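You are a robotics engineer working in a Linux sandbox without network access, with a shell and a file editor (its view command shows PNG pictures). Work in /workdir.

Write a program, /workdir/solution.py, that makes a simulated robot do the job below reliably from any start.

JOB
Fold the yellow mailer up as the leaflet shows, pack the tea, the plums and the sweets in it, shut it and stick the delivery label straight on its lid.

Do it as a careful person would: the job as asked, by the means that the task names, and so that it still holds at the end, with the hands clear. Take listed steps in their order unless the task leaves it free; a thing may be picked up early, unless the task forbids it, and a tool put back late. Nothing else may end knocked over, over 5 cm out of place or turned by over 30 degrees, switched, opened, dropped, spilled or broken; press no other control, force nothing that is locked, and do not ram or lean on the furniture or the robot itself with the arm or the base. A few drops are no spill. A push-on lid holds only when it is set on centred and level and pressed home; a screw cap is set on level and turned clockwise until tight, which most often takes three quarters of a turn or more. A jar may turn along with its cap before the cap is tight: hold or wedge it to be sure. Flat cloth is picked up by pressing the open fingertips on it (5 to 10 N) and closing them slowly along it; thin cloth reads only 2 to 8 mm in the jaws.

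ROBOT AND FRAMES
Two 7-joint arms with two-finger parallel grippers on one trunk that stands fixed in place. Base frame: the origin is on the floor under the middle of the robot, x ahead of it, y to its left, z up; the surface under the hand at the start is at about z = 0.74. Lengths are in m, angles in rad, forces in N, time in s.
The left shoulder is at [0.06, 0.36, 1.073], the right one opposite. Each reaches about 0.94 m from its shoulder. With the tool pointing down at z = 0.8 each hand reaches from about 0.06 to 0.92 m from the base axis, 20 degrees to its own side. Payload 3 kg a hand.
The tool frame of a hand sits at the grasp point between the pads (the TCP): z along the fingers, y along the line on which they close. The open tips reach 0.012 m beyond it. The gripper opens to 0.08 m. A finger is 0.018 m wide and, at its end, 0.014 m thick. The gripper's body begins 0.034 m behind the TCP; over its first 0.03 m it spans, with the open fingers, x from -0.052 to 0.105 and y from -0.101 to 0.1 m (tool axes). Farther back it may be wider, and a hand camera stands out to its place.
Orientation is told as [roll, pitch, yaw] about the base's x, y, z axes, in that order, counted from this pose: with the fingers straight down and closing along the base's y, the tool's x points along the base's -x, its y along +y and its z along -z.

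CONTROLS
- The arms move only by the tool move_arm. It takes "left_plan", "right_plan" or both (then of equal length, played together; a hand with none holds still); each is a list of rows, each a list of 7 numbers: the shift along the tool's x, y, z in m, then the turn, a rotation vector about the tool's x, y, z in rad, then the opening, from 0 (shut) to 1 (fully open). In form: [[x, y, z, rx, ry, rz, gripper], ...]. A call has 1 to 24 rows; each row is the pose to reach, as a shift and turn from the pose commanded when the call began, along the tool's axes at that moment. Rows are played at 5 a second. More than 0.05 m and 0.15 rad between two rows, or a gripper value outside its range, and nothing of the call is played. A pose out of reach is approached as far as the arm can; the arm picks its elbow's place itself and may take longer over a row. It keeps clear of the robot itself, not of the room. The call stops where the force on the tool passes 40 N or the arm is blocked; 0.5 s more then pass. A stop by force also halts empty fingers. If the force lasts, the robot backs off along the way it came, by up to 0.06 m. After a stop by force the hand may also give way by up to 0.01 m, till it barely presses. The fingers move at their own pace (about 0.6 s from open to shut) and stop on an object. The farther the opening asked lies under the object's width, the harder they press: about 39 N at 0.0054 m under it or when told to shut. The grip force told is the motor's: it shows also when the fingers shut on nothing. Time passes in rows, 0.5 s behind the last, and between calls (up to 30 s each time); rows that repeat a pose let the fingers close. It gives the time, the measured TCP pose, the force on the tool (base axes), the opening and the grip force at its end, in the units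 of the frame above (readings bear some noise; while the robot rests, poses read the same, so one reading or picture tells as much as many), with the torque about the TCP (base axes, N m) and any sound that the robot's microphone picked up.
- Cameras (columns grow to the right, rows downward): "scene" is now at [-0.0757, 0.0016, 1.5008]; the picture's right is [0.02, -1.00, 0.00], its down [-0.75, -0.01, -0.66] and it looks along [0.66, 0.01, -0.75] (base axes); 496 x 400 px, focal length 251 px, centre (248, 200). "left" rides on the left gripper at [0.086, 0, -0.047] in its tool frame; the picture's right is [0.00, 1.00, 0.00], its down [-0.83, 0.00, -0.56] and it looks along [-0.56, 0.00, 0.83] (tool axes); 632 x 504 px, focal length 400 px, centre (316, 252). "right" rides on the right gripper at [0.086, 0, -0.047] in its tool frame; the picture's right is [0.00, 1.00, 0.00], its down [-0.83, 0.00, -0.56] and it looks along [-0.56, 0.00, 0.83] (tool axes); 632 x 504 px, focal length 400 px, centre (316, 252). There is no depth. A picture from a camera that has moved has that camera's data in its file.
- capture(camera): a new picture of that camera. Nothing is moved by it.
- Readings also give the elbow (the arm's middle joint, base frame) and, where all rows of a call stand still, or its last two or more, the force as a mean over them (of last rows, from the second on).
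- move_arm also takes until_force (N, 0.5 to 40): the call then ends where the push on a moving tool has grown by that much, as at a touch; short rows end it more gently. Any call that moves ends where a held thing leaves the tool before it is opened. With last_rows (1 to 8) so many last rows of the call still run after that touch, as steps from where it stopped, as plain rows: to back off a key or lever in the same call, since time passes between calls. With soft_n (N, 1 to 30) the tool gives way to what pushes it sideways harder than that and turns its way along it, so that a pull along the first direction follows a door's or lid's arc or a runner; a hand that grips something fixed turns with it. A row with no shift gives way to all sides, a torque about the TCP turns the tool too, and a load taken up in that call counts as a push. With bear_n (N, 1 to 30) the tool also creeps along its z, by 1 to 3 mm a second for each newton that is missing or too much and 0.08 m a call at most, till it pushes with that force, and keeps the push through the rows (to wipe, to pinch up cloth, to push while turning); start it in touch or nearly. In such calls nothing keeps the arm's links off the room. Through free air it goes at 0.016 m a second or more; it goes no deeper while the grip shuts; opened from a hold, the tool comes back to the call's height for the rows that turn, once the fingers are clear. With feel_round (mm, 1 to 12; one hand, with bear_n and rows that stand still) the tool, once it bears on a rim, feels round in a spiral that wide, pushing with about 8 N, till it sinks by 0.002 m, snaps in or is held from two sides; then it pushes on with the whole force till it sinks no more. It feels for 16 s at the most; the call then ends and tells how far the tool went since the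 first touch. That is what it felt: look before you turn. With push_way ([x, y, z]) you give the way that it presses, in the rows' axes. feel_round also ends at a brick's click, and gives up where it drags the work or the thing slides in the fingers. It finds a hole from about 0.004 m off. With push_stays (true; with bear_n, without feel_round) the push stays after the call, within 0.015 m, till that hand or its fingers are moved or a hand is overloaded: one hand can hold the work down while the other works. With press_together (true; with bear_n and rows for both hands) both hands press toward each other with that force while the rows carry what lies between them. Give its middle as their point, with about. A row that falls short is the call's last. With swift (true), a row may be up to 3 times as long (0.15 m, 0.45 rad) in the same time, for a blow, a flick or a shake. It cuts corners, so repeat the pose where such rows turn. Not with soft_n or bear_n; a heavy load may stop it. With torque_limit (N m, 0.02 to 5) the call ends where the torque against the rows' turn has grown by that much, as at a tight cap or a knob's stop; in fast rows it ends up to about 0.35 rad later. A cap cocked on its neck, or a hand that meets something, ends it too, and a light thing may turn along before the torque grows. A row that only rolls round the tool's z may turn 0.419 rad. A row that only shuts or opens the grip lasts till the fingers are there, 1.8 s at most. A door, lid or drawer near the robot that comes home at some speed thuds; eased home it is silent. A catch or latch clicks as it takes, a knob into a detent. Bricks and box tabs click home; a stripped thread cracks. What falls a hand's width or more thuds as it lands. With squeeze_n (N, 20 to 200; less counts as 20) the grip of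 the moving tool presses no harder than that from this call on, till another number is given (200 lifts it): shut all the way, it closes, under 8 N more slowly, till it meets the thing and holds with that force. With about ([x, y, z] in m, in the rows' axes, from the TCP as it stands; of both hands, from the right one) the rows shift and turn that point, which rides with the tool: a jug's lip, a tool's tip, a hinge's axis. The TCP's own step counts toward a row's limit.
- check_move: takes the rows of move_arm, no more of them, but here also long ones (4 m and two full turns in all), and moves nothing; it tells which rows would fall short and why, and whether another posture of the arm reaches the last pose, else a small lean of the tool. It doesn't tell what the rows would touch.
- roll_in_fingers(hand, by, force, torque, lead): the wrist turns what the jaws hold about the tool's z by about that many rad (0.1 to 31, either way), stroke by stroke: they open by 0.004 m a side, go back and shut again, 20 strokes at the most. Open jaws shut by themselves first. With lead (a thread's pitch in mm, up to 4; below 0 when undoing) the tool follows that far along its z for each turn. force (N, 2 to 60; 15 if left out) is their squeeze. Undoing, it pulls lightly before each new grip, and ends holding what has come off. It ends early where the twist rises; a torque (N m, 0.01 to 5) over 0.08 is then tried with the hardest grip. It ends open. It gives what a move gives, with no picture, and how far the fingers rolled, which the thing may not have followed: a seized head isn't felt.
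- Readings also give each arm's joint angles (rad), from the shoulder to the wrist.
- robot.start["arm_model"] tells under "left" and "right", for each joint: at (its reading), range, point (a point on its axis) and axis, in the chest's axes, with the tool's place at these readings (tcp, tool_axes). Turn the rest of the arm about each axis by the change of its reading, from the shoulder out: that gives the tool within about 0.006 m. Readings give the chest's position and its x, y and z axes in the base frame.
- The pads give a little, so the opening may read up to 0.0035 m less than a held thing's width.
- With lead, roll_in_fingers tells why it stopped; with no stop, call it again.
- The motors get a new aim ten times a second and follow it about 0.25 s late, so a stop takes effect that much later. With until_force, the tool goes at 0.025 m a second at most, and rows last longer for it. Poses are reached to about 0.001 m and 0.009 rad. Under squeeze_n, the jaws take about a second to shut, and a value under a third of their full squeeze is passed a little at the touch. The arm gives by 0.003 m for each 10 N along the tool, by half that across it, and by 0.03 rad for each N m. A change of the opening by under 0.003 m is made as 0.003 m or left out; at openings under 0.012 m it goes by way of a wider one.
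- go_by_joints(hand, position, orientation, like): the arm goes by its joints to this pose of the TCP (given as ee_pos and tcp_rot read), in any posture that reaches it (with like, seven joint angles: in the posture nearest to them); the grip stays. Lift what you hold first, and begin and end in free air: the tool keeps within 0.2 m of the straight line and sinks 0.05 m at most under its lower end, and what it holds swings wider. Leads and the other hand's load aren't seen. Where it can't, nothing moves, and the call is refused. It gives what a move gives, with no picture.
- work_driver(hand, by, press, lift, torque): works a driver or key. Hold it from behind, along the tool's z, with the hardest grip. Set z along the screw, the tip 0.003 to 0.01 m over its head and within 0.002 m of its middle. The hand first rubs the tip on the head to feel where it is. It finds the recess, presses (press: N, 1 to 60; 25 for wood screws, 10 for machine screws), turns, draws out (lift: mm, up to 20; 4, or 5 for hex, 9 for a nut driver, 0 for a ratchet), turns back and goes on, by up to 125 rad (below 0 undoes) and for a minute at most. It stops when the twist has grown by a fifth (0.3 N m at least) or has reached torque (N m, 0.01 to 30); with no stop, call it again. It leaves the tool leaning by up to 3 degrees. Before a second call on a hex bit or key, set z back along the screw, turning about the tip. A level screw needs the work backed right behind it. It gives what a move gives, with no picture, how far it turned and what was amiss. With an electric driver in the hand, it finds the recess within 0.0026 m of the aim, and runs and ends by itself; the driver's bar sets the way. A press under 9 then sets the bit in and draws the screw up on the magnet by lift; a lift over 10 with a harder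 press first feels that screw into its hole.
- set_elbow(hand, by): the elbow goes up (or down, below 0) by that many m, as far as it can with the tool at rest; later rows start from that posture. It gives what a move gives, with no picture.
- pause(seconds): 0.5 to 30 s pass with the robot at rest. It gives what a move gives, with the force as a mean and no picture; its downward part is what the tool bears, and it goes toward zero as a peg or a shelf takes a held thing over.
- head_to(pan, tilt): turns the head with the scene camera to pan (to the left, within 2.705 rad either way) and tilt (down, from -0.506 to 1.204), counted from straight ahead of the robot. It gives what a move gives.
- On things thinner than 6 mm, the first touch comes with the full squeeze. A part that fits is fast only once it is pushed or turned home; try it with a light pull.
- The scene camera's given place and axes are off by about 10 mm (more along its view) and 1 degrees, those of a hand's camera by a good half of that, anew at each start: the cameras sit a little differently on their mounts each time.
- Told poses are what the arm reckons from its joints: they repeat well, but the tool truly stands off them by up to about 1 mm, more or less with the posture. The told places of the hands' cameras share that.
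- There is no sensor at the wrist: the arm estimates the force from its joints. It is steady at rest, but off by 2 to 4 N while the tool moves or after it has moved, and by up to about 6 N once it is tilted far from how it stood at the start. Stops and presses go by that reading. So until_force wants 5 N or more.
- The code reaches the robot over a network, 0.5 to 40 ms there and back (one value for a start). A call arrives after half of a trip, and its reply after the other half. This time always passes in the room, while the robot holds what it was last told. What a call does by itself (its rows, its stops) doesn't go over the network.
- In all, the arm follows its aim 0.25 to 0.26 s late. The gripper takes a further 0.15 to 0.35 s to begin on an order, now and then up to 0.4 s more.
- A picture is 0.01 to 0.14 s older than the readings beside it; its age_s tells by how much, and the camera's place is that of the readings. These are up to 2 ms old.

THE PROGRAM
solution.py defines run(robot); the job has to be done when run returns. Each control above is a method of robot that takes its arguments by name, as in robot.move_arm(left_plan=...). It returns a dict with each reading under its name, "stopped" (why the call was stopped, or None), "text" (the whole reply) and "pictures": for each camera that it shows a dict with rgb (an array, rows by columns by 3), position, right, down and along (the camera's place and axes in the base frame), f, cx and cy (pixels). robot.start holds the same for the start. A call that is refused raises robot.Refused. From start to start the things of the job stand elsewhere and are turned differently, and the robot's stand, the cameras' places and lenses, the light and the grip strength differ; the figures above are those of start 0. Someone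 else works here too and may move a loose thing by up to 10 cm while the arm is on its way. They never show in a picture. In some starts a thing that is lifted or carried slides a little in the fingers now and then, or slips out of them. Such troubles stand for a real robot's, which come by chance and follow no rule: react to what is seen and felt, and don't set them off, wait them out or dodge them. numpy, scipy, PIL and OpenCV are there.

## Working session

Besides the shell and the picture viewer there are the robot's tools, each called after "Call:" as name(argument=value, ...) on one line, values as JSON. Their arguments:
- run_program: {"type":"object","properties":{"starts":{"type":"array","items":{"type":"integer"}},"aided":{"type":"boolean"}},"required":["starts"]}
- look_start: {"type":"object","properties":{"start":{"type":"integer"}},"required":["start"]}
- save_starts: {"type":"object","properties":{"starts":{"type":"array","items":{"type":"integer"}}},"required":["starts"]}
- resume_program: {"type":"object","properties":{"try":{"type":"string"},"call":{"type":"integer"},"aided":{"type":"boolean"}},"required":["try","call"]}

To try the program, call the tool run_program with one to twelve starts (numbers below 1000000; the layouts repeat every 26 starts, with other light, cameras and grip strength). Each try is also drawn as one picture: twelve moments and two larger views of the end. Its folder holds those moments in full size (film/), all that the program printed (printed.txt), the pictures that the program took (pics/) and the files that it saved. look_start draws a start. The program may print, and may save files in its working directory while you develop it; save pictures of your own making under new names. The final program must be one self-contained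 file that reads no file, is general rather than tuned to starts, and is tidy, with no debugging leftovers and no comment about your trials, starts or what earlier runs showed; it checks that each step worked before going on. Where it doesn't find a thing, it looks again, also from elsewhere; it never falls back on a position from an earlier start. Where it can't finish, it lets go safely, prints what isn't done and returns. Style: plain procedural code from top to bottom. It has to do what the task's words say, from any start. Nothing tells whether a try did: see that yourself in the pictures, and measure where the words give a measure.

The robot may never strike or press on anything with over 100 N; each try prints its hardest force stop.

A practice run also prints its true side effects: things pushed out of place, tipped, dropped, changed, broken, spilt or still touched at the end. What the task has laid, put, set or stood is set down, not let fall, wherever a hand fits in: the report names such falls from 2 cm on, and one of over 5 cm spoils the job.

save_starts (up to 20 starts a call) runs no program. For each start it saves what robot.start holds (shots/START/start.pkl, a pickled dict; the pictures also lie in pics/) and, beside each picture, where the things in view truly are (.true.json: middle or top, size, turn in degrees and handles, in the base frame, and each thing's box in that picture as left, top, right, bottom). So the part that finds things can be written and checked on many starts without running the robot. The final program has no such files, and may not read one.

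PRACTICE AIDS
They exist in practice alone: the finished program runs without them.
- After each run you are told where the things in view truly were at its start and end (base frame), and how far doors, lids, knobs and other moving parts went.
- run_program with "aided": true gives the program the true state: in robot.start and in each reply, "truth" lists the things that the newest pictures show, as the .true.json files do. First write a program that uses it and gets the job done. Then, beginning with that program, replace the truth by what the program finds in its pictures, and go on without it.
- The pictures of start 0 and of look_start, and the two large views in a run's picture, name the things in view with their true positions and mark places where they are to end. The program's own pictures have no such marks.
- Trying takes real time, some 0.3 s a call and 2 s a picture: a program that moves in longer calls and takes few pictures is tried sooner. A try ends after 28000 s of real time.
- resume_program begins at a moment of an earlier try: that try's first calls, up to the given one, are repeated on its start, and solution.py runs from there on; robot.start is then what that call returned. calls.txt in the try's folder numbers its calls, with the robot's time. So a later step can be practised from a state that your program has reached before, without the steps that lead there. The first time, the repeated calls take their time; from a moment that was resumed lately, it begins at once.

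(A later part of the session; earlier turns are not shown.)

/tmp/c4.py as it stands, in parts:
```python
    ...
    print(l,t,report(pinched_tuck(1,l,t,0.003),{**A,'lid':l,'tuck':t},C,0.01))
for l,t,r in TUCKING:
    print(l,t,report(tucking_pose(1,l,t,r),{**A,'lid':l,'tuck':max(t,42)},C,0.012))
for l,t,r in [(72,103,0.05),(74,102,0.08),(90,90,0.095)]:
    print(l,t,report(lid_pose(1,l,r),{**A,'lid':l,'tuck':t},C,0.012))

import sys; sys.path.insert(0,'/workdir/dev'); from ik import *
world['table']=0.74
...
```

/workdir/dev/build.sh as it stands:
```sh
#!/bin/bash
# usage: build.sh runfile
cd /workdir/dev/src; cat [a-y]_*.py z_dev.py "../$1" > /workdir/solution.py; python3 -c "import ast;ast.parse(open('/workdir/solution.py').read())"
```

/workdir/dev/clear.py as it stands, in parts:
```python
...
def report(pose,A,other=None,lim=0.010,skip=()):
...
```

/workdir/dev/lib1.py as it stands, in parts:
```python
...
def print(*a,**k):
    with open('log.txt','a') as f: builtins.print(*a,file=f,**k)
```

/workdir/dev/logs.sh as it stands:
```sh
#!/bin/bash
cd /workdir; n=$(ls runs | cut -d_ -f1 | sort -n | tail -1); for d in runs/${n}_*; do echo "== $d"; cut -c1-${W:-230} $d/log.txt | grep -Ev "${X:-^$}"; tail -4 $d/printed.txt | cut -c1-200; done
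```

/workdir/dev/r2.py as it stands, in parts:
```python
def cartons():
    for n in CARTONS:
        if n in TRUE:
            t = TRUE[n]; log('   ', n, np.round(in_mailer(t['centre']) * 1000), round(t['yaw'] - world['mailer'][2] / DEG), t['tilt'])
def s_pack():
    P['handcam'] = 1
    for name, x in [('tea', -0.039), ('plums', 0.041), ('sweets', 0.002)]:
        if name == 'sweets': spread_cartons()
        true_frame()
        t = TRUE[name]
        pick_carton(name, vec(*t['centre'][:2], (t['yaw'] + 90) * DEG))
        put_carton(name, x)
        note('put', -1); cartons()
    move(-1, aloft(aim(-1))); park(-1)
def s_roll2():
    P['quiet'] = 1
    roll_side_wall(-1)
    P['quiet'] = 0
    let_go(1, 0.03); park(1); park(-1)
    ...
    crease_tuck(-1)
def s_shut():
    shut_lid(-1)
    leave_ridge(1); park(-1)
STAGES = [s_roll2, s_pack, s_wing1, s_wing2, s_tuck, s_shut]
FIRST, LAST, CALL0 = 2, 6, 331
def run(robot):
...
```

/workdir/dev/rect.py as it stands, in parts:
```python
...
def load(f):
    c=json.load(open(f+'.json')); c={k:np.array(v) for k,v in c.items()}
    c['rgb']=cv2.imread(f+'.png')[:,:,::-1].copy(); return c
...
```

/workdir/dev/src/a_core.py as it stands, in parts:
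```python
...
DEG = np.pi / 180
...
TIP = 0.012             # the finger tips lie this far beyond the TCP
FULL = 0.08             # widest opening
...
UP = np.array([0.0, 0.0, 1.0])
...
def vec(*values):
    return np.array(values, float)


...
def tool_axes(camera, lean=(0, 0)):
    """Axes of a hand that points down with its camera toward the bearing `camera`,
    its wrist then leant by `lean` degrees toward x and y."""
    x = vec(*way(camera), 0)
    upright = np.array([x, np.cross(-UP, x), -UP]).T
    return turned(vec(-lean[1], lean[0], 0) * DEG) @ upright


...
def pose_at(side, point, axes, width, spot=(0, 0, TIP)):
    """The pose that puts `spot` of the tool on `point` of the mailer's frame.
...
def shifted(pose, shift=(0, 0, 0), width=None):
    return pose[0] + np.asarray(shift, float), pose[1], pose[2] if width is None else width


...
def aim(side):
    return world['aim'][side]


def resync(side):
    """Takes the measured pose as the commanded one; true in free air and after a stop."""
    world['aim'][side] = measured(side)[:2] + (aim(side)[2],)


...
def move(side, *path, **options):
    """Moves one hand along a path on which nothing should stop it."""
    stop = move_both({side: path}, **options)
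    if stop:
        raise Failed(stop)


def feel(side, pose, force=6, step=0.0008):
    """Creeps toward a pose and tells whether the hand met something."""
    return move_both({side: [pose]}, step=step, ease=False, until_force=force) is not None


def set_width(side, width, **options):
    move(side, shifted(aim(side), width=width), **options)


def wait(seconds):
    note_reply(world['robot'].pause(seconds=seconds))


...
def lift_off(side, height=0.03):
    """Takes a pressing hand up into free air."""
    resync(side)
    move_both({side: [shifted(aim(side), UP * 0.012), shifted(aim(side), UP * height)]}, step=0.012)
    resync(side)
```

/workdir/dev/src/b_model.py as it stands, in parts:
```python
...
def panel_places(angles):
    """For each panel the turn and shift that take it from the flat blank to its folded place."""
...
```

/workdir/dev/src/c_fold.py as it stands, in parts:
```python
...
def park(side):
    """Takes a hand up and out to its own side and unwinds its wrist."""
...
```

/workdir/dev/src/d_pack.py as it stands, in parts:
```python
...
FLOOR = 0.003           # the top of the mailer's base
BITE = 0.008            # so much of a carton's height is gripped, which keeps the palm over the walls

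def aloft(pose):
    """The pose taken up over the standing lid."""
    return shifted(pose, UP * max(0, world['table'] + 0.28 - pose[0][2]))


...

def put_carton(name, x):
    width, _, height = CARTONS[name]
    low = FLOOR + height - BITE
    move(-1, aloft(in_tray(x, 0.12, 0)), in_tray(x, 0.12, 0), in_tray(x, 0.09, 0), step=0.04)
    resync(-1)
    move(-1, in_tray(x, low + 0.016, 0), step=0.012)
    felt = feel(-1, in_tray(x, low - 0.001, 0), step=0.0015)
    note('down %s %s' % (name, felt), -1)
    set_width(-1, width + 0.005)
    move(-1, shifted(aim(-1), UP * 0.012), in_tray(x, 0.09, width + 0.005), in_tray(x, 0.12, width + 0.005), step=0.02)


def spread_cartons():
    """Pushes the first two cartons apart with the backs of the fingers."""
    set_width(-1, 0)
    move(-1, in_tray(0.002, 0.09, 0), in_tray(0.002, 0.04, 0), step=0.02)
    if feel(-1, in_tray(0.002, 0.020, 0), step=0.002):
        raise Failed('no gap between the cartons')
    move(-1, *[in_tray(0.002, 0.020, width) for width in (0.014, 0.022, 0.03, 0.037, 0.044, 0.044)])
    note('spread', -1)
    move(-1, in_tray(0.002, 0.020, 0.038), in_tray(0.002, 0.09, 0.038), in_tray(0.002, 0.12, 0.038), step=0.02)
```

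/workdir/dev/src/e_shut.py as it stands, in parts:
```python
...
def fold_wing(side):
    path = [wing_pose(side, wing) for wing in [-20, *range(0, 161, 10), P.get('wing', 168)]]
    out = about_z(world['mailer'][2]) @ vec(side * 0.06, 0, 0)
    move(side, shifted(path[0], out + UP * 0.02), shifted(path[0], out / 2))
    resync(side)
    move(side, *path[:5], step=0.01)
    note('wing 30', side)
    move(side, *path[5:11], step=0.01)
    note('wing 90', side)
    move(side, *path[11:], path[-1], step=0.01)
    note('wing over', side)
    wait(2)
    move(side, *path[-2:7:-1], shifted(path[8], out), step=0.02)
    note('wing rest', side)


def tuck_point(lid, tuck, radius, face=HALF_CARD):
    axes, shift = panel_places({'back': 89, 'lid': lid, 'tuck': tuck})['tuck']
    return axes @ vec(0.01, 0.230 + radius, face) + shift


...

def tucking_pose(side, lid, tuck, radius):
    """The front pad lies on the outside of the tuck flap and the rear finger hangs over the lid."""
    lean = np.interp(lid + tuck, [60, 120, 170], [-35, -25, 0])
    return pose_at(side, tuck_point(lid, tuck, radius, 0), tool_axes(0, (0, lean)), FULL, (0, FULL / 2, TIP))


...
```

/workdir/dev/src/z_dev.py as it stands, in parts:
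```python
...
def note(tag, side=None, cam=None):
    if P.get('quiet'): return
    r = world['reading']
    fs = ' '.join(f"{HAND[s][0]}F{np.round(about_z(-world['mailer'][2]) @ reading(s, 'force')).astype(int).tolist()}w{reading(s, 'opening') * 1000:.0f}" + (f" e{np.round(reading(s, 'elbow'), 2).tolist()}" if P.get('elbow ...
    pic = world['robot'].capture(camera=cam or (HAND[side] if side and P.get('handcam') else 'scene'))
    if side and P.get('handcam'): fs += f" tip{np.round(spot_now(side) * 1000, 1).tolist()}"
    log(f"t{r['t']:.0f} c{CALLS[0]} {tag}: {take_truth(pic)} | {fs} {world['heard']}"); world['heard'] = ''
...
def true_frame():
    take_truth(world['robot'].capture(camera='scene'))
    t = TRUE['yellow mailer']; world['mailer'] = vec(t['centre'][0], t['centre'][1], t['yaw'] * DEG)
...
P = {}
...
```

View /workdir/m2.png

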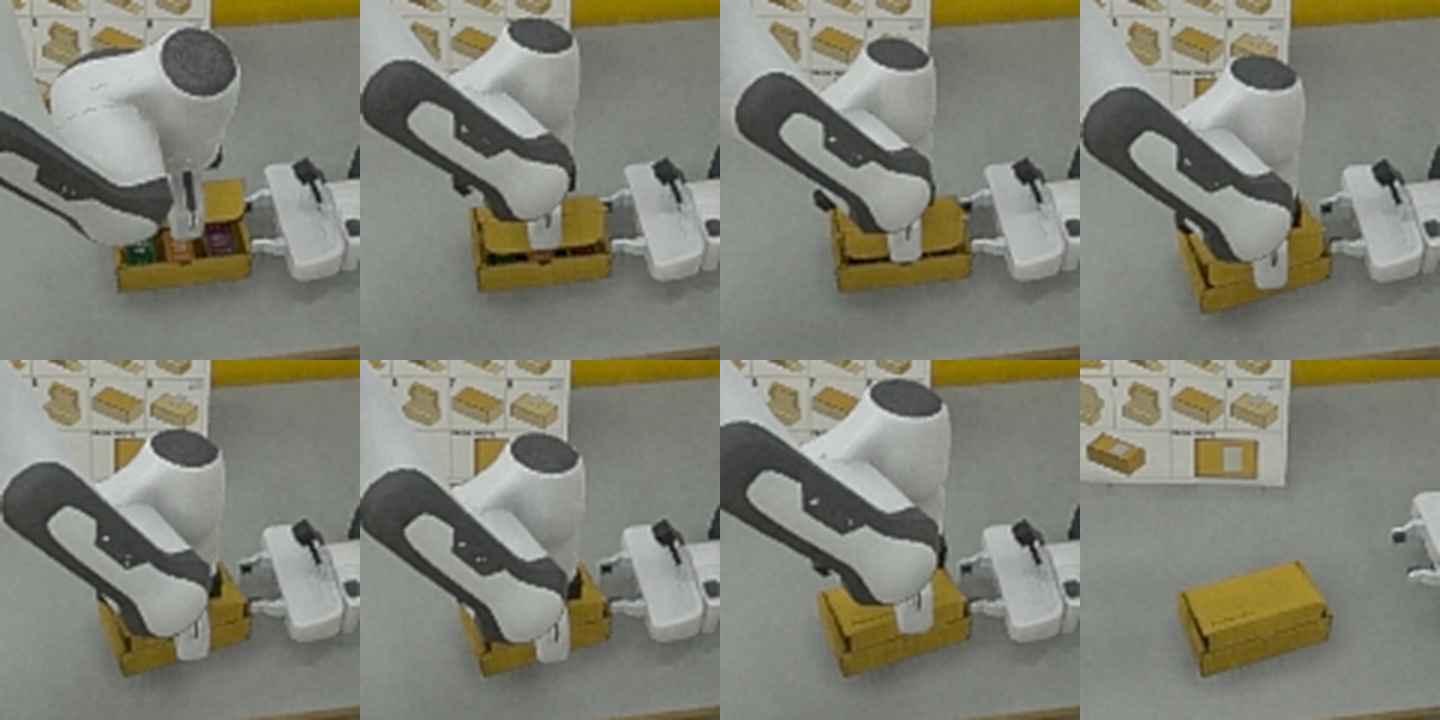

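```bash
cd /workdir && grep -oE "c[0-9]+ |[LR]top=[0-9]+" runs/064_start7/log.txt | tr '\n' ' '; python3 - <<'EOF'
s=open('dev/src/e_shut.py').read()
a=s.index('def tucking_pose')
s=s[:a]+'''def lid_point(lid, radius):
    axes, shift = panel_places({'back': 89, 'lid': lid})['lid']
    return axes @ vec(0.01, 0.118 + radius, 0) + shift


def tucking_pose(side, lid, tuck, radius):
    """The front pad lies on the outside of the tuck flap; the rear finger closes in on the lid as the corner sharpens."""
    front, rear = tuck_point(lid, tuck, radius, 0), lid_point(lid, 0.06)
    chord = rear - front
    lean = np.interp(tuck, [60, 108], [-35, -np.arctan2(chord[2], chord[1]) / DEG])
    width = np.interp(tuck, [92, 108], [FULL, np.linalg.norm(chord)])
    return pose_at(side, front, tool_axes(0, (0, lean)), width, (0, width / 2, TIP))


def lid_pose(side, lid, radius, width, lean=0):
    """The rear finger's tip on the lid, `radius` from its hinge."""
    return pose_at(side, lid_point(lid, radius), tool_axes(0, (0, lean)), width, (0, -width / 2, TIP))


TUCKING = [(0, 20, 0.045), (0, 42, 0.045), (8, 58, 0.044), (16, 76, 0.042), (26, 92, 0.04), (38, 104, 0.036), (48, 112, 0.032),
           (58, 112, 0.029), (70, 110, 0.027)]


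def shut_lid(side):
    path = [tucking_pose(side, *state) for state in TUCKING]
    move(side, shifted(path[0], UP * 0.03), path[0])
    resync(side)
    for index in range(1, len(path), 2):
        move(side, *path[index:index + 2], step=0.007, ease=False)
        note('tucking %s' % (TUCKING[index + 1],), side)
    move(side, *[lid_pose(side, 71, 0.06, width, -18) for width in (0.055, 0.063, 0.071, FULL, FULL)], ease=False)
    note('on lid', side)
    move(side, lid_pose(side, 80, 0.06, FULL, -8), lid_pose(side, 92, 0.06, FULL, -3), step=0.002, ease=False)
    note('92', side)
    move(side, shifted(aim(side), UP * 0.02), step=0.008)
    note('off', side)
    move(side, lid_pose(side, 80, 0.085, 0.012), lid_pose(side, 84, 0.085, 0.012), step=0.01)
    feel(side, lid_pose(side, 98, 0.085, 0.012), force=15, step=0.0012)
    note('home', side)
    wait(5)
    lift_off(side, 0.06)
    note('shut', side)
'''
s=s.replace("P.get('wing', 168)","P.get('wing', 165)")
open('dev/src/e_shut.py','w').write(s)
s=open('dev/src/d_pack.py').read()
s=s.replace("(0.014, 0.022, 0.03, 0.037, 0.044, 0.044)","(0.014, 0.021, 0.028, 0.028)").replace("0.038), ","0.022), ").replace("0.12, 0.038)","0.12, 0.022)")
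s=s.replace("def put_carton(name, x):","def put_carton(name, x, lowest=0.0):").replace("low = FLOOR + height - BITE","low = max(FLOOR + height - BITE, lowest)").replace("BITE = 0.008 ","BITE = 0.007 ")
open('dev/src/d_pack.py','w').write(s)
s=open('dev/r2.py').read()
s=s.replace("put_carton(name, x)","put_carton(name, x, 0.029 * (name == 'sweets'))").replace("FIRST, LAST, CALL0 = 2, 6, 331","FIRST, LAST, CALL0 = 2, 6, 331")
open('dev/r2.py','w').write(s)
s=open('/tmp/c4.py').read()
s=s[:s.index("for l,t,r in TUCKING")]+'''
for l,t,r in TUCKING:
    p=tucking_pose(1,l,t,r); print(l,t,round(p[2],3),np.round(np.arcsin(p[1][1,2])/DEG),report(p,{**A,'lid':l,'tuck':max(t,42)},C,0.012))
for l,t,r,w,ln in [(71,103,0.06,0.055,-18),(71,103,0.06,0.08,-18),(80,98,0.06,0.08,-8),(90,90,0.06,0.08,-3)]:
    print(l,t,report(lid_pose(1,l,r,w,ln),{**A,'lid':l,'tuck':t},C,0.012))
'''
open('/tmp/c4.py','w').write(s)
EOF
python3 /tmp/c4.py | tail -13
```

```text
c338  Ltop=91 c342  Ltop=92 Rtop=76 c344  Ltop=92 Rtop=76 c346  Ltop=92 Rtop=76 c349  Ltop=93 Rtop=76 c352  Rtop=76 Ltop=93 c361  Rtop=78 Ltop=92 c364  Rtop=78 Ltop=92 c366  Rtop=78 Ltop=92 c368  Rtop=78 Ltop=92 c371  Rtop=78 Ltop=92 c374  Rtop=78 Ltop=92 c380  Rtop=78 Ltop=92 c382  Rtop=78 Ltop=92 c384  Rtop=78 Ltop=92 c389  Rtop=78 Ltop=92 c392  Rtop=78 Ltop=92 c395  Rtop=78 c397  Rtop=78 c399  Rtop=78 Ltop=92 c401  Rtop=78 c403  Rtop=77 c405  Rtop=77 c407  Rtop=77 c410  Rtop=77 c417  Rtop=77 Ltop=92 0 20 0.08 35.0 f+/tuck 3
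0 42 0.08 35.0 f+/tuck -1
8 58 0.08 35.0 f+/tuck -1
16 76 0.08 9.0 f+/tuck -1
26 92 0.08 -6.0 f+/tuck 0
38 104 0.063 -10.0 f+/tuck 0; f-/lid 7
48 112 0.052 -6.0 f+/tuck 0; f-/lid 1
58 112 0.051 1.0 f+/lid 10; f+/tuck 0; f-/lid 1
70 110 0.052 11.0 f+/front 8; f+/lid 8; f+/tuck 0; f-/lid 1
71 103 f+/front -1; f+/tuck -0; f-/lid 1
71 103 f-/lid 1
80 98 f-/lid 1
90 90 f-/lid 1
```

```bash
cd /workdir && sed -i 's/lid_pose(side, 71, 0.06, width, -18)/lid_pose(side, 71, 0.06, width, -9)/' dev/src/e_shut.py && dev/build.sh r2.py
```

```text
(no output)
```

Call:
resume_program(try="063_start7", call=331, aided=true)

```text
start 7: the program ran to its end; ended at 685 s after 89 calls; force stops 0; side effects: none; picture: runs/065_start7/film.png
truly, at the start (base frame, m): yellow mailer middle [0.483, -0.07, 0.741], turned -92.0 degrees; tea middle [0.6, 0.191, 0.752], turned 150.0 degrees; yellow mailer inside top [0.487, -0.07, 0.743], turned -92.0 degrees; plums middle [0.604, 0.305, 0.751], turned 93.0 degrees; sweets middle [0.434, 0.243, 0.749], turned 127.0 degrees; delivery label middle [0.54, -0.504, 0.815], turned -68.0 degrees; yellow mailer right lid wing middle [0.654, -0.186, 0.741], turned to 0.0 degrees (shut 90.0, open 0.0); yellow mailer right back ear middle [0.565, -0.193, 0.741], turned to 0.0 degrees (shut 90.0, open 0.0); yellow mailer lid middle [0.657, -0.076, 0.741], turned to -0.0 degrees (shut 90.0, open 0.0); yellow mailer back wall middle [0.571, -0.073, 0.741], turned to -0.0 degrees (shut 90.0, open 0.0); yellow mailer right outer wall middle [0.478, -0.199, 0.741], turned to -0.0 degrees (shut 90.0, open 0.0); yellow mailer tuck flap middle [0.74, -0.08, 0.741], turned to -0.0 degrees (shut 90.0, open 0.0); yellow mailer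 right inner wall middle [0.475, -0.266, 0.741], turned to 0.0 degrees (shut 90.0, open 0.0); yellow mailer left inner wall middle [0.491, 0.126, 0.741], turned to 0.0 degrees (shut 90.0, open 0.0); yellow mailer left lid wing middle [0.662, 0.033, 0.741], turned to 0.0 degrees (shut 90.0, open 0.0); yellow mailer left wall top middle [0.489, 0.093, 0.741], turned to 0.0 degrees (shut 90.0, open 0.0)
truly, at the end (base frame, m): yellow mailer middle [0.479, -0.096, 0.741], turned -90.0 degrees; tea middle [0.483, -0.037, 0.755], turned -91.0 degrees; yellow mailer inside top [0.483, -0.096, 0.743], turned -90.0 degrees; plums middle [0.483, -0.16, 0.754], turned 93.0 degrees; sweets middle [0.483, -0.098, 0.752], turned 90.0 degrees; yellow mailer right wall top middle [0.479, -0.191, 0.803], turned to 76.3 degrees (shut 90.0, open 0.0); yellow mailer right lid wing middle [0.479, -0.182, 0.826], turned to 92.5 degrees (shut 90.0, open 0.0); yellow mailer right outer wall middle [0.479, -0.195, 0.772], turned to 89.7 degrees (shut 90.0, open 0.0); yellow mailer right inner wall middle [0.479, -0.188, 0.774], turned to 102.9 degrees (shut 90.0, open 0.0); yellow mailer lid middle [0.495, -0.096, 0.842], turned to 44.8 degrees (shut 90.0, open 0.0); yellow mailer tuck flap middle [0.43, -0.096, 0.87], turned to 67.2 degrees (shut 90.0, open 0.0); label feeder middle [0.58, -0.488, 0.777], turned -68.0 degrees; yellow mailer front wall middle [0.421, -0.096, 0.772], turned to 89.4 degrees (shut 90.0, open 0.0); yellow mailer back wall middle [0.536, -0.096, 0.772], turned to 90.9 degrees (shut 90.0, open 0.0); yellow mailer left lid wing middle [0.479, -0.012, 0.826], turned to 95.9 degrees (shut 90.0, open 0.0); yellow mailer left wall top middle [0.478, -0.001, 0.802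], turned to 90.9 degrees (shut 90.0, open 0.0)
truly, parts that move: yellow mailer right lid wing turns from 90 (shut) to 0 (open) degrees: 0 at the start, 0 to 164.3 on the way, 92.5 at the end; yellow mailer right back ear turns from 90 (shut) to 0 (open) degrees: 0 at the start, 0 to 90.8 on the way, 89.5 at the end; yellow mailer lid turns from 90 (shut) to 0 (open) degrees: -0 at the start, -6.6 to 74 on the way, 44.8 at the end; yellow mailer back wall turns from 90 (shut) to 0 (open) degrees: -0 at the start, -0 to 91 on the way, 90.9 at the end; yellow mailer right outer wall turns from 90 (shut) to 0 (open) degrees: -0 at the start, -0 to 90.5 on the way, 89.7 at the end; yellow mailer tuck flap turns from 90 (shut) to 0 (open) degrees: -0 at the start, -0.1 to 112.2 on the way, 67.2 at the end; yellow mailer right inner wall turns from 90 (shut) to 0 (open) degrees: 0 at the start, 0 to 102.9 on the way, 102.9 at the end; yellow mailer left inner wall turns from 90 (shut) to 0 (open) degrees: 0 at the start, 0 to 96.8 on the way, 88.4 at the end
```

```bash
cd /workdir && dev/logs.sh | sed -E 's/ [LR](fe|be|out|inn|top)=-?[0-9]+//g' | tail -17
```

```text
t628 c371 wing rest: M[0.479, -0.101, 0.741]y-89t0 Rwin=92 Lwin=96 front=89 | lF[0, 0, -4]w56 rF[3, 4, 23]w60 
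t628 c374 END s_wing2: M[0.479, -0.101, 0.741]y-89t0 Rwin=92 Lwin=96 front=89 back=89 lid=-4 
t639 c380 tuck pinched: M[0.48, -0.1, 0.741]y-90t0 Rwin=92 front=89 Lwin=96 back=89 | lF[-2, -1, 0]w3 rF[5, 1, 25]w60 
t642 c382 tuck 40: M[0.48, -0.1, 0.742]y-90t0 tuck=36 Rwin=92 lid=-6 Lwin=96 front=89 back=88 | lF[-4, -2, 2]w3 rF[5, 1, 25]w60 
t644 c384 tuck 80: M[0.48, -0.1, 0.741]y-90t0 tuck=78 lid=-7 Rwin=92 Lwin=96 front=89 back=88 | lF[-5, -1, 1]w3 rF[4, 2, 24]w60 
t652 c389 tuck rest: M[0.48, -0.1, 0.741]y-90t0 tuck=41 Rwin=92 front=90 back=89 Lwin=96 | lF[-1, 2, -4]w40 rF[4, 1, 25]w60 
t652 c392 END s_tuck: M[0.48, -0.1, 0.741]y-90t0 Rwin=92 Lwin=96 tuck=41 front=90 back=89 
t655 c395 tucking (8, 58, 0.044): M[0.48, -0.099, 0.741]y-90t0 tuck=61 Rwin=92 lid=11 front=90 back=91 | lF[0, 3, 0]w80 rF[4, 1, 25]w60 
t658 c397 tucking (26, 92, 0.04): M[0.48, -0.099, 0.741]y-90t0 Rwin=92 tuck=84 lid=30 Lwin=96 front=90 | lF[-2, -4, 6]w80 rF[4, 1, 25]w60 
t660 c399 tucking (48, 112, 0.032): M[0.48, -0.099, 0.741]y-90t0 tuck=112 Rwin=92 lid=46 Lwin=96 front=90 | lF[0, -4, 3]w53 rF[3, 2, 24]w60 
t662 c401 tucking (70, 110, 0.027): M[0.48, -0.099, 0.741]y-90t0 Rwin=92 tuck=111 lid=66 front=90 Lwin=96 | lF[1, -1, 5]w53 rF[3, 2, 24]w60 
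t663 c403 on lid: M[0.48, -0.099, 0.741]y-90t0 tuck=103 Rwin=92 lid=69 front=89 Lwin=96 | lF[1, 4, 1]w80 rF[4, 1, 25]w60 
t666 c405 92: M[0.48, -0.099, 0.741]y-90t0 tuck=102 Rwin=92 lid=74 front=89 Lwin=96 | lF[-9, -4, 30]w80 rF[4, 3, 24]w60 
t667 c407 off: M[0.48, -0.099, 0.741]y-90t0 tuck=102 Rwin=92 lid=73 front=89 Lwin=97 | lF[0, -1, -2]w80 rF[4, 1, 25]w60 
t670 c410 home: M[0.48, -0.099, 0.741]y-90t0 Rwin=92 tuck=111 lid=74 front=89 Lwin=96 | lF[-5, -8, 10]w38 rF[4, 2, 25]w60 
t678 c413 shut: M[0.479, -0.098, 0.741]y-89t0 Rwin=92 tuck=67 lid=45 Lwin=96 front=89 | lF[1, -2, -4]w12 rF[3, 4, 24]w60 
t684 c420 END s_shut: M[0.479, -0.096, 0.741]y-90t0 Rwin=92 Lwin=96 tuck=67 front=89 back=91 lid=45 
```

```bash
cd /workdir && python3 - <<'EOF'
import json,glob
from PIL import Image
L=[]
for f in sorted(glob.glob('shots/*/pics/*right.true.json')):
    d=json.load(open(f)); d=d if isinstance(d,list) else d.get('things',d)
    for t in d:
        if t['name']=='delivery label':
            b=t['box']; L.append(((b[2]-b[0])*(b[3]-b[1]),f,b))
L.sort(reverse=True)
W=Image.new('RGB',(1264,1008))
for i,(a,f,b) in enumerate(L[:4]):
    print(f,b)
    W.paste(Image.open(f.replace('.true.json','.png')).convert('RGB').rotate(180).point(lambda v:int(255*(v/255)**0.7)),(632*(i%2),504*(i//2)))
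W.save('m2.png')
EOF
ls pics | head -30
```

```text
Traceback (most recent call last):
  File "<stdin>", line 8, in <module>
KeyError: 'box'
```

View /workdir/m2.png

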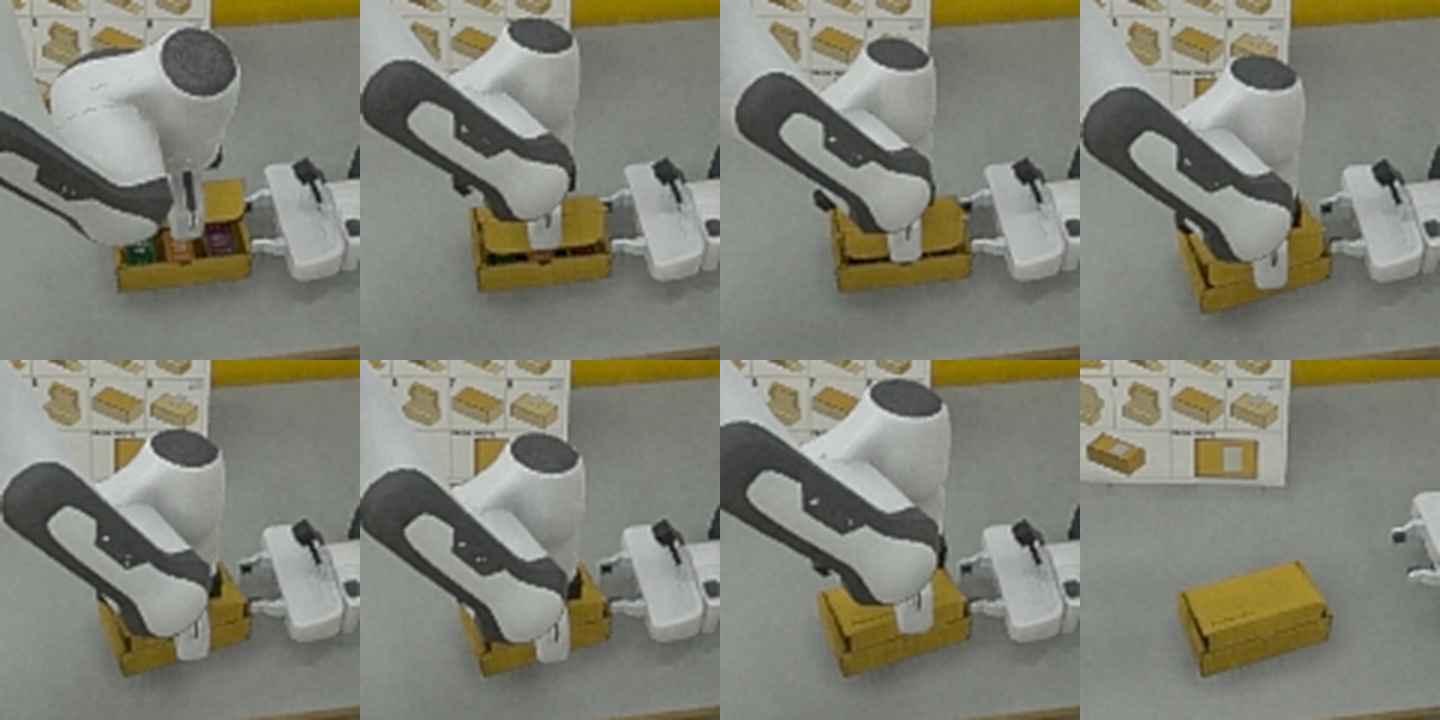

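```bash
cd /workdir && python3 - <<'EOF'
import json,glob
from PIL import Image
L=[]
for f in sorted(glob.glob('shots/*/pics/*right.true.json')):
    d=json.load(open(f)); d=d if isinstance(d,list) else d.get('things',d)
    for t in d:
        if t['name']=='delivery label' and 'box' in t:
            b=t['box']; L.append(((b[2]-b[0])*(b[3]-b[1]),f,b))
L.sort(reverse=True)
W=Image.new('RGB',(1264,1008))
for i,(a,f,b) in enumerate(L[:4]):
    print(f,b)
    W.paste(Image.open(f.replace('.true.json','.png')).convert('RGB').rotate(180).point(lambda v:int(255*(v/255)**0.7)),(632*(i%2),504*(i//2)))
W.save('m2.png')
s=open('dev/src/e_shut.py').read()
s=s.replace("""    move(side, shifted(aim(side), UP * 0.02), step=0.008)
    note('off', side)
    move(side, lid_pose(side, 80, 0.085, 0.012), lid_pose(side, 84, 0.085, 0.012), step=0.01)
""","""    move(side, shifted(aim(side), UP * 0.04), step=0.01)
    note('off', side)
    set_width(side, 0.012)
    move(side, lid_pose(side, 70, 0.085, 0.012), lid_pose(side, 82, 0.085, 0.012), step=0.01)
""")
open('dev/src/e_shut.py','w').write(s)
s=open('dev/r2.py').read()
s=s.replace("FIRST, LAST, CALL0 = 2, 6, 331","FIRST, LAST, CALL0 = 0, 6, 243").replace("    P['handcam'] = 1\n    for name","    P['quiet'] = 1\n    for name").replace("note('put', -1); cartons()","pass").replace("move(-1, aloft(aim(-1))); park(-1)","move(-1, aloft(aim(-1))); park(-1); true_frame(); cartons()").replace("def s_shut():\n","def s_shut():\n    P['quiet'] = 0\n")
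open('dev/r2.py','w').write(s)
EOF
dev/build.sh r2.py
```

```text
shots/12/pics/000_right.true.json [101, 75, 234, 239]
shots/18/pics/000_right.true.json [62, 0, 207, 126]
shots/14/pics/000_right.true.json [0, 0, 152, 118]
shots/20/pics/000_right.true.json [2, 59, 136, 186]
```

View /workdir/m2.png

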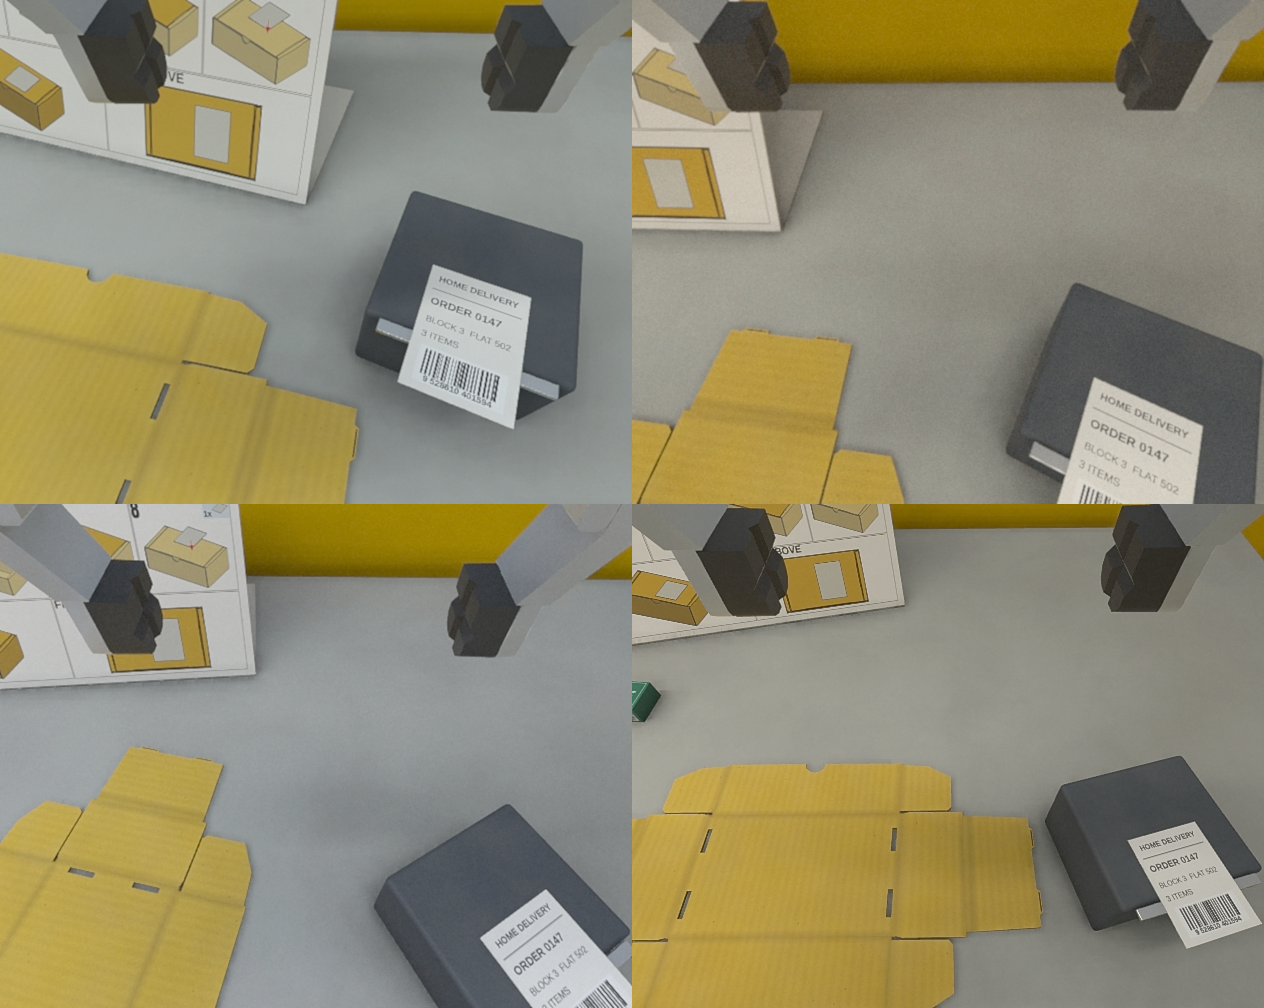

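Call:
resume_program(try="060_start7", call=243, aided=true)

```text
start 7: the program ran to its end; ended at 689 s after 154 calls; force stops 0; side effects: none; picture: runs/066_start7/film.png
truly, at the start (base frame, m): yellow mailer middle [0.483, -0.07, 0.741], turned -92.0 degrees; tea middle [0.6, 0.191, 0.752], turned 150.0 degrees; yellow mailer inside top [0.487, -0.07, 0.743], turned -92.0 degrees; plums middle [0.604, 0.305, 0.751], turned 93.0 degrees; sweets middle [0.434, 0.243, 0.749], turned 127.0 degrees; delivery label middle [0.54, -0.504, 0.815], turned -68.0 degrees; yellow mailer right lid wing middle [0.654, -0.186, 0.741], turned to 0.0 degrees (shut 90.0, open 0.0); yellow mailer right back ear middle [0.565, -0.193, 0.741], turned to 0.0 degrees (shut 90.0, open 0.0); yellow mailer lid middle [0.657, -0.076, 0.741], turned to -0.0 degrees (shut 90.0, open 0.0); yellow mailer back wall middle [0.571, -0.073, 0.741], turned to -0.0 degrees (shut 90.0, open 0.0); yellow mailer right outer wall middle [0.478, -0.199, 0.741], turned to -0.0 degrees (shut 90.0, open 0.0); yellow mailer tuck flap middle [0.74, -0.08, 0.741], turned to -0.0 degrees (shut 90.0, open 0.0); yellow mailer right inner wall middle [0.475, -0.266, 0.741], turned to 0.0 degrees (shut 90.0, open 0.0); yellow mailer left inner wall middle [0.491, 0.126, 0.741], turned to 0.0 degrees (shut 90.0, open 0.0); yellow mailer left lid wing middle [0.662, 0.033, 0.741], turned to 0.0 degrees (shut 90.0, open 0.0); yellow mailer left wall top middle [0.489, 0.093, 0.741], turned to 0.0 degrees (shut 90.0, open 0.0)
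truly, at the end (base frame, m): yellow mailer right wall top middle [0.478, -0.191, 0.803], turned to 76.2 degrees (shut 90.0, open 0.0); yellow mailer right outer wall middle [0.478, -0.194, 0.772], turned to 89.7 degrees (shut 90.0, open 0.0); yellow mailer right inner wall middle [0.478, -0.187, 0.774], turned to 102.9 degrees (shut 90.0, open 0.0); yellow mailer right lid wing middle [0.479, -0.182, 0.778], turned to 92.9 degrees (shut 90.0, open 0.0); yellow mailer lid middle [0.48, -0.096, 0.8], turned to 91.5 degrees (shut 90.0, open 0.0); label feeder middle [0.58, -0.488, 0.777], turned -68.0 degrees; yellow mailer tuck flap middle [0.424, -0.095, 0.771], turned to 88.1 degrees (shut 90.0, open 0.0); yellow mailer front wall middle [0.421, -0.095, 0.772], turned to 89.3 degrees (shut 90.0, open 0.0); yellow mailer back wall middle [0.536, -0.096, 0.772], turned to 90.9 degrees (shut 90.0, open 0.0); yellow mailer left wall top middle [0.48, -0.001, 0.802], turned to 91.9 degrees (shut 90.0, open 0.0); yellow mailer left outer wall middle [0.48, 0.003, 0.772], turned to 89.6 degrees (shut 90.0, open 0.0); yellow mailer left inner wall middle [0.48, -0.004, 0.772], turned to 87.4 degrees (shut 90.0, open 0.0); yellow mailer left lid wing middle [0.481, -0.011, 0.778], turned to 95.6 degrees (shut 90.0, open 0.0)
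truly, parts that move: yellow mailer right lid wing turns from 90 (shut) to 0 (open) degrees: 0 at the start, 0 to 164.5 on the way, 92.9 at the end; yellow mailer right back ear turns from 90 (shut) to 0 (open) degrees: 0 at the start, 0 to 90 on the way, 89.5 at the end; yellow mailer lid turns from 90 (shut) to 0 (open) degrees: -0 at the start, -6 to 91.5 on the way, 91.5 at the end; yellow mailer back wall turns from 90 (shut) to 0 (open) degrees: -0 at the start, -0 to 91.3 on the way, 90.9 at the end; yellow mailer right outer wall turns from 90 (shut) to 0 (open) degrees: -0 at the start, -0 to 90.4 on the way, 89.7 at the end; yellow mailer tuck flap turns from 90 (shut) to 0 (open) degrees: -0 at the start, -0.6 to 111.3 on the way, 88.1 at the end; yellow mailer right inner wall turns from 90 (shut) to 0 (open) degrees: 0 at the start, 0 to 102.9 on the way, 102.9 at the end; yellow mailer left inner wall turns from 90 (shut) to 0 (open) degrees: 0 at the start, 0 to 139.5 on the way, 87.4 at the end
```

```bash
cd /workdir && dev/logs.sh | sed -E 's/ [LR](fe|be|out|inn)=-?[0-9]+//g' | tail -27
```

```text
== runs/066_start7
   STOP 251 stopped in row 2 (left hand): the held thing left the tool; the commanded pose is now the measured one
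   STOP 255 stopped in row 3 (left hand): the held thing left the tool; the commanded pose is now the measured one
t482 c280 END s_roll2: M[0.482, -0.102, 0.741]y-91t0 Rtop=76 front=88 Ltop=82 click, click
    tea [-51.   6.  15.] -3 0
    plums [53.  5. 14.] 181 0
    sweets [ 2.  5. 12.] 181 0
t568 c322 END s_pack: M[0.481, -0.103, 0.741]y-91t0 Rtop=76 front=89 Ltop=82 back=89 
t598 c337 END s_wing1: M[0.481, -0.103, 0.741]y-91t0 Rtop=76 front=89 Ltop=93 Rwin=93 back=89 
t629 c354 END s_wing2: M[0.479, -0.098, 0.741]y-90t0 Rtop=76 front=89 Lwin=96 Ltop=92 Rwin=93 back=89 
t652 c368 END s_tuck: M[0.479, -0.098, 0.741]y-90t0 Rtop=76 front=90 Lwin=96 Ltop=92 Rwin=93 tuck=42 back=89 
t656 c371 tucking (8, 58, 0.044): M[0.479, -0.098, 0.741]y-90t0 Rtop=76 tuck=60 Rwin=93 lid=11 front=90 back=91 | lF[0, 4, 1]w80 rF[1, 3, 24]w60 
t659 c373 tucking (26, 92, 0.04): M[0.479, -0.098, 0.741]y-90t0 Rtop=76 Rwin=93 tuck=84 lid=29 Lwin=96 front=90 | lF[-1, -2, 6]w80 rF[1, 3, 24]w60 
t661 c375 tucking (48, 112, 0.032): M[0.479, -0.098, 0.741]y-90t0 Rtop=76 tuck=111 Rwin=93 lid=45 Lwin=96 front=90 | lF[0, -2, 7]w53 rF[1, 3, 23]w60 
t662 c377 tucking (70, 110, 0.027): M[0.479, -0.098, 0.741]y-90t0 Rtop=76 Rwin=93 tuck=111 lid=65 front=90 Lwin=96 | lF[-1, -1, 3]w54 rF[0, 4, 23]w60 
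t664 c379 on lid: M[0.479, -0.098, 0.741]y-90t0 Rtop=76 tuck=104 Rwin=93 lid=68 front=89 Lwin=96 | lF[-1, 2, -2]w80 rF[1, 3, 24]w60 
t667 c381 92: M[0.479, -0.098, 0.741]y-90t0 Rtop=76 Rwin=93 tuck=91 lid=88 front=89 Lwin=96 | lF[-1, -1, 1]w80 rF[0, 3, 24]w60 
t668 c383 off: M[0.479, -0.098, 0.741]y-90t0 Rtop=76 Rwin=93 lid=88 tuck=91 front=89 Ltop=92 | lF[-1, -3, -3]w80 rF[1, 3, 24]w60 
t675 c387 home: M[0.479, -0.098, 0.741]y-90t0 Rtop=76 lid=92 Rwin=93 tuck=88 front=89 Lwin=96 | lF[-1, 0, 2]w12 rF[1, 3, 24]w60 
t682 c390 shut: M[0.479, -0.098, 0.741]y-90t0 Rtop=76 Rwin=93 lid=92 front=89 tuck=88 Ltop=92 | lF[0, -1, -2]w12 rF[1, 3, 24]w60 
t689 c397 END s_shut: M[0.479, -0.096, 0.741]y-90t0 Rtop=76 front=89 Lwin=96 Ltop=92 Rwin=93 lid=92 tuck=88 back=91 
```

```bash
cd /workdir; python3 -c "
from PIL import Image
im=Image.open('runs/066_start7/film.png'); im.crop((0,600,1280,1000)).resize((1920,600),Image.LANCZOS).save('m2.png')"; grep -l goal shots/*/pics/*.json | head -3; python3 - <<'EOF'
import json,glob
names=set()
for f in glob.glob('/workdir/shots/*/pics/*.true.json'):
    d=json.load(open(f)); d=d if isinstance(d,list) else d.get('things',d)
    for t in d: names.add((t['name'],tuple(sorted(t))))
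for n in sorted(names):
    if 'mailer' not in n[0] or 'inside' in n[0] or 'spot' in n[0] or 'label' in n[0]: print(n)
EOF
```

```text
('delivery label', ('box', 'centre', 'foot_top_z', 'name', 'size', 'tilt', 'yaw'))
('delivery label', ('centre', 'foot_top_z', 'name', 'size', 'tilt', 'yaw'))
('label feeder', ('box', 'centre', 'foot_top_z', 'name', 'size', 'tilt', 'yaw'))
('label feeder', ('centre', 'foot_top_z', 'name', 'size', 'tilt', 'yaw'))
('leaflet', ('box', 'centre', 'foot_top_z', 'name', 'size', 'tilt', 'yaw'))
('plums', ('box', 'centre', 'foot_top_z', 'name', 'size', 'tilt', 'yaw'))
('plums', ('centre', 'foot_top_z', 'name', 'size', 'tilt', 'yaw'))
('sweets', ('box', 'centre', 'foot_top_z', 'name', 'size', 'tilt', 'yaw'))
('sweets', ('centre', 'foot_top_z', 'name', 'size', 'tilt', 'yaw'))
('tea', ('box', 'centre', 'foot_top_z', 'name', 'size', 'tilt', 'yaw'))
('tea', ('centre', 'foot_top_z', 'name', 'size', 'tilt', 'yaw'))
('yellow mailer inside', ('name', 'size', 'top', 'yaw'))
```

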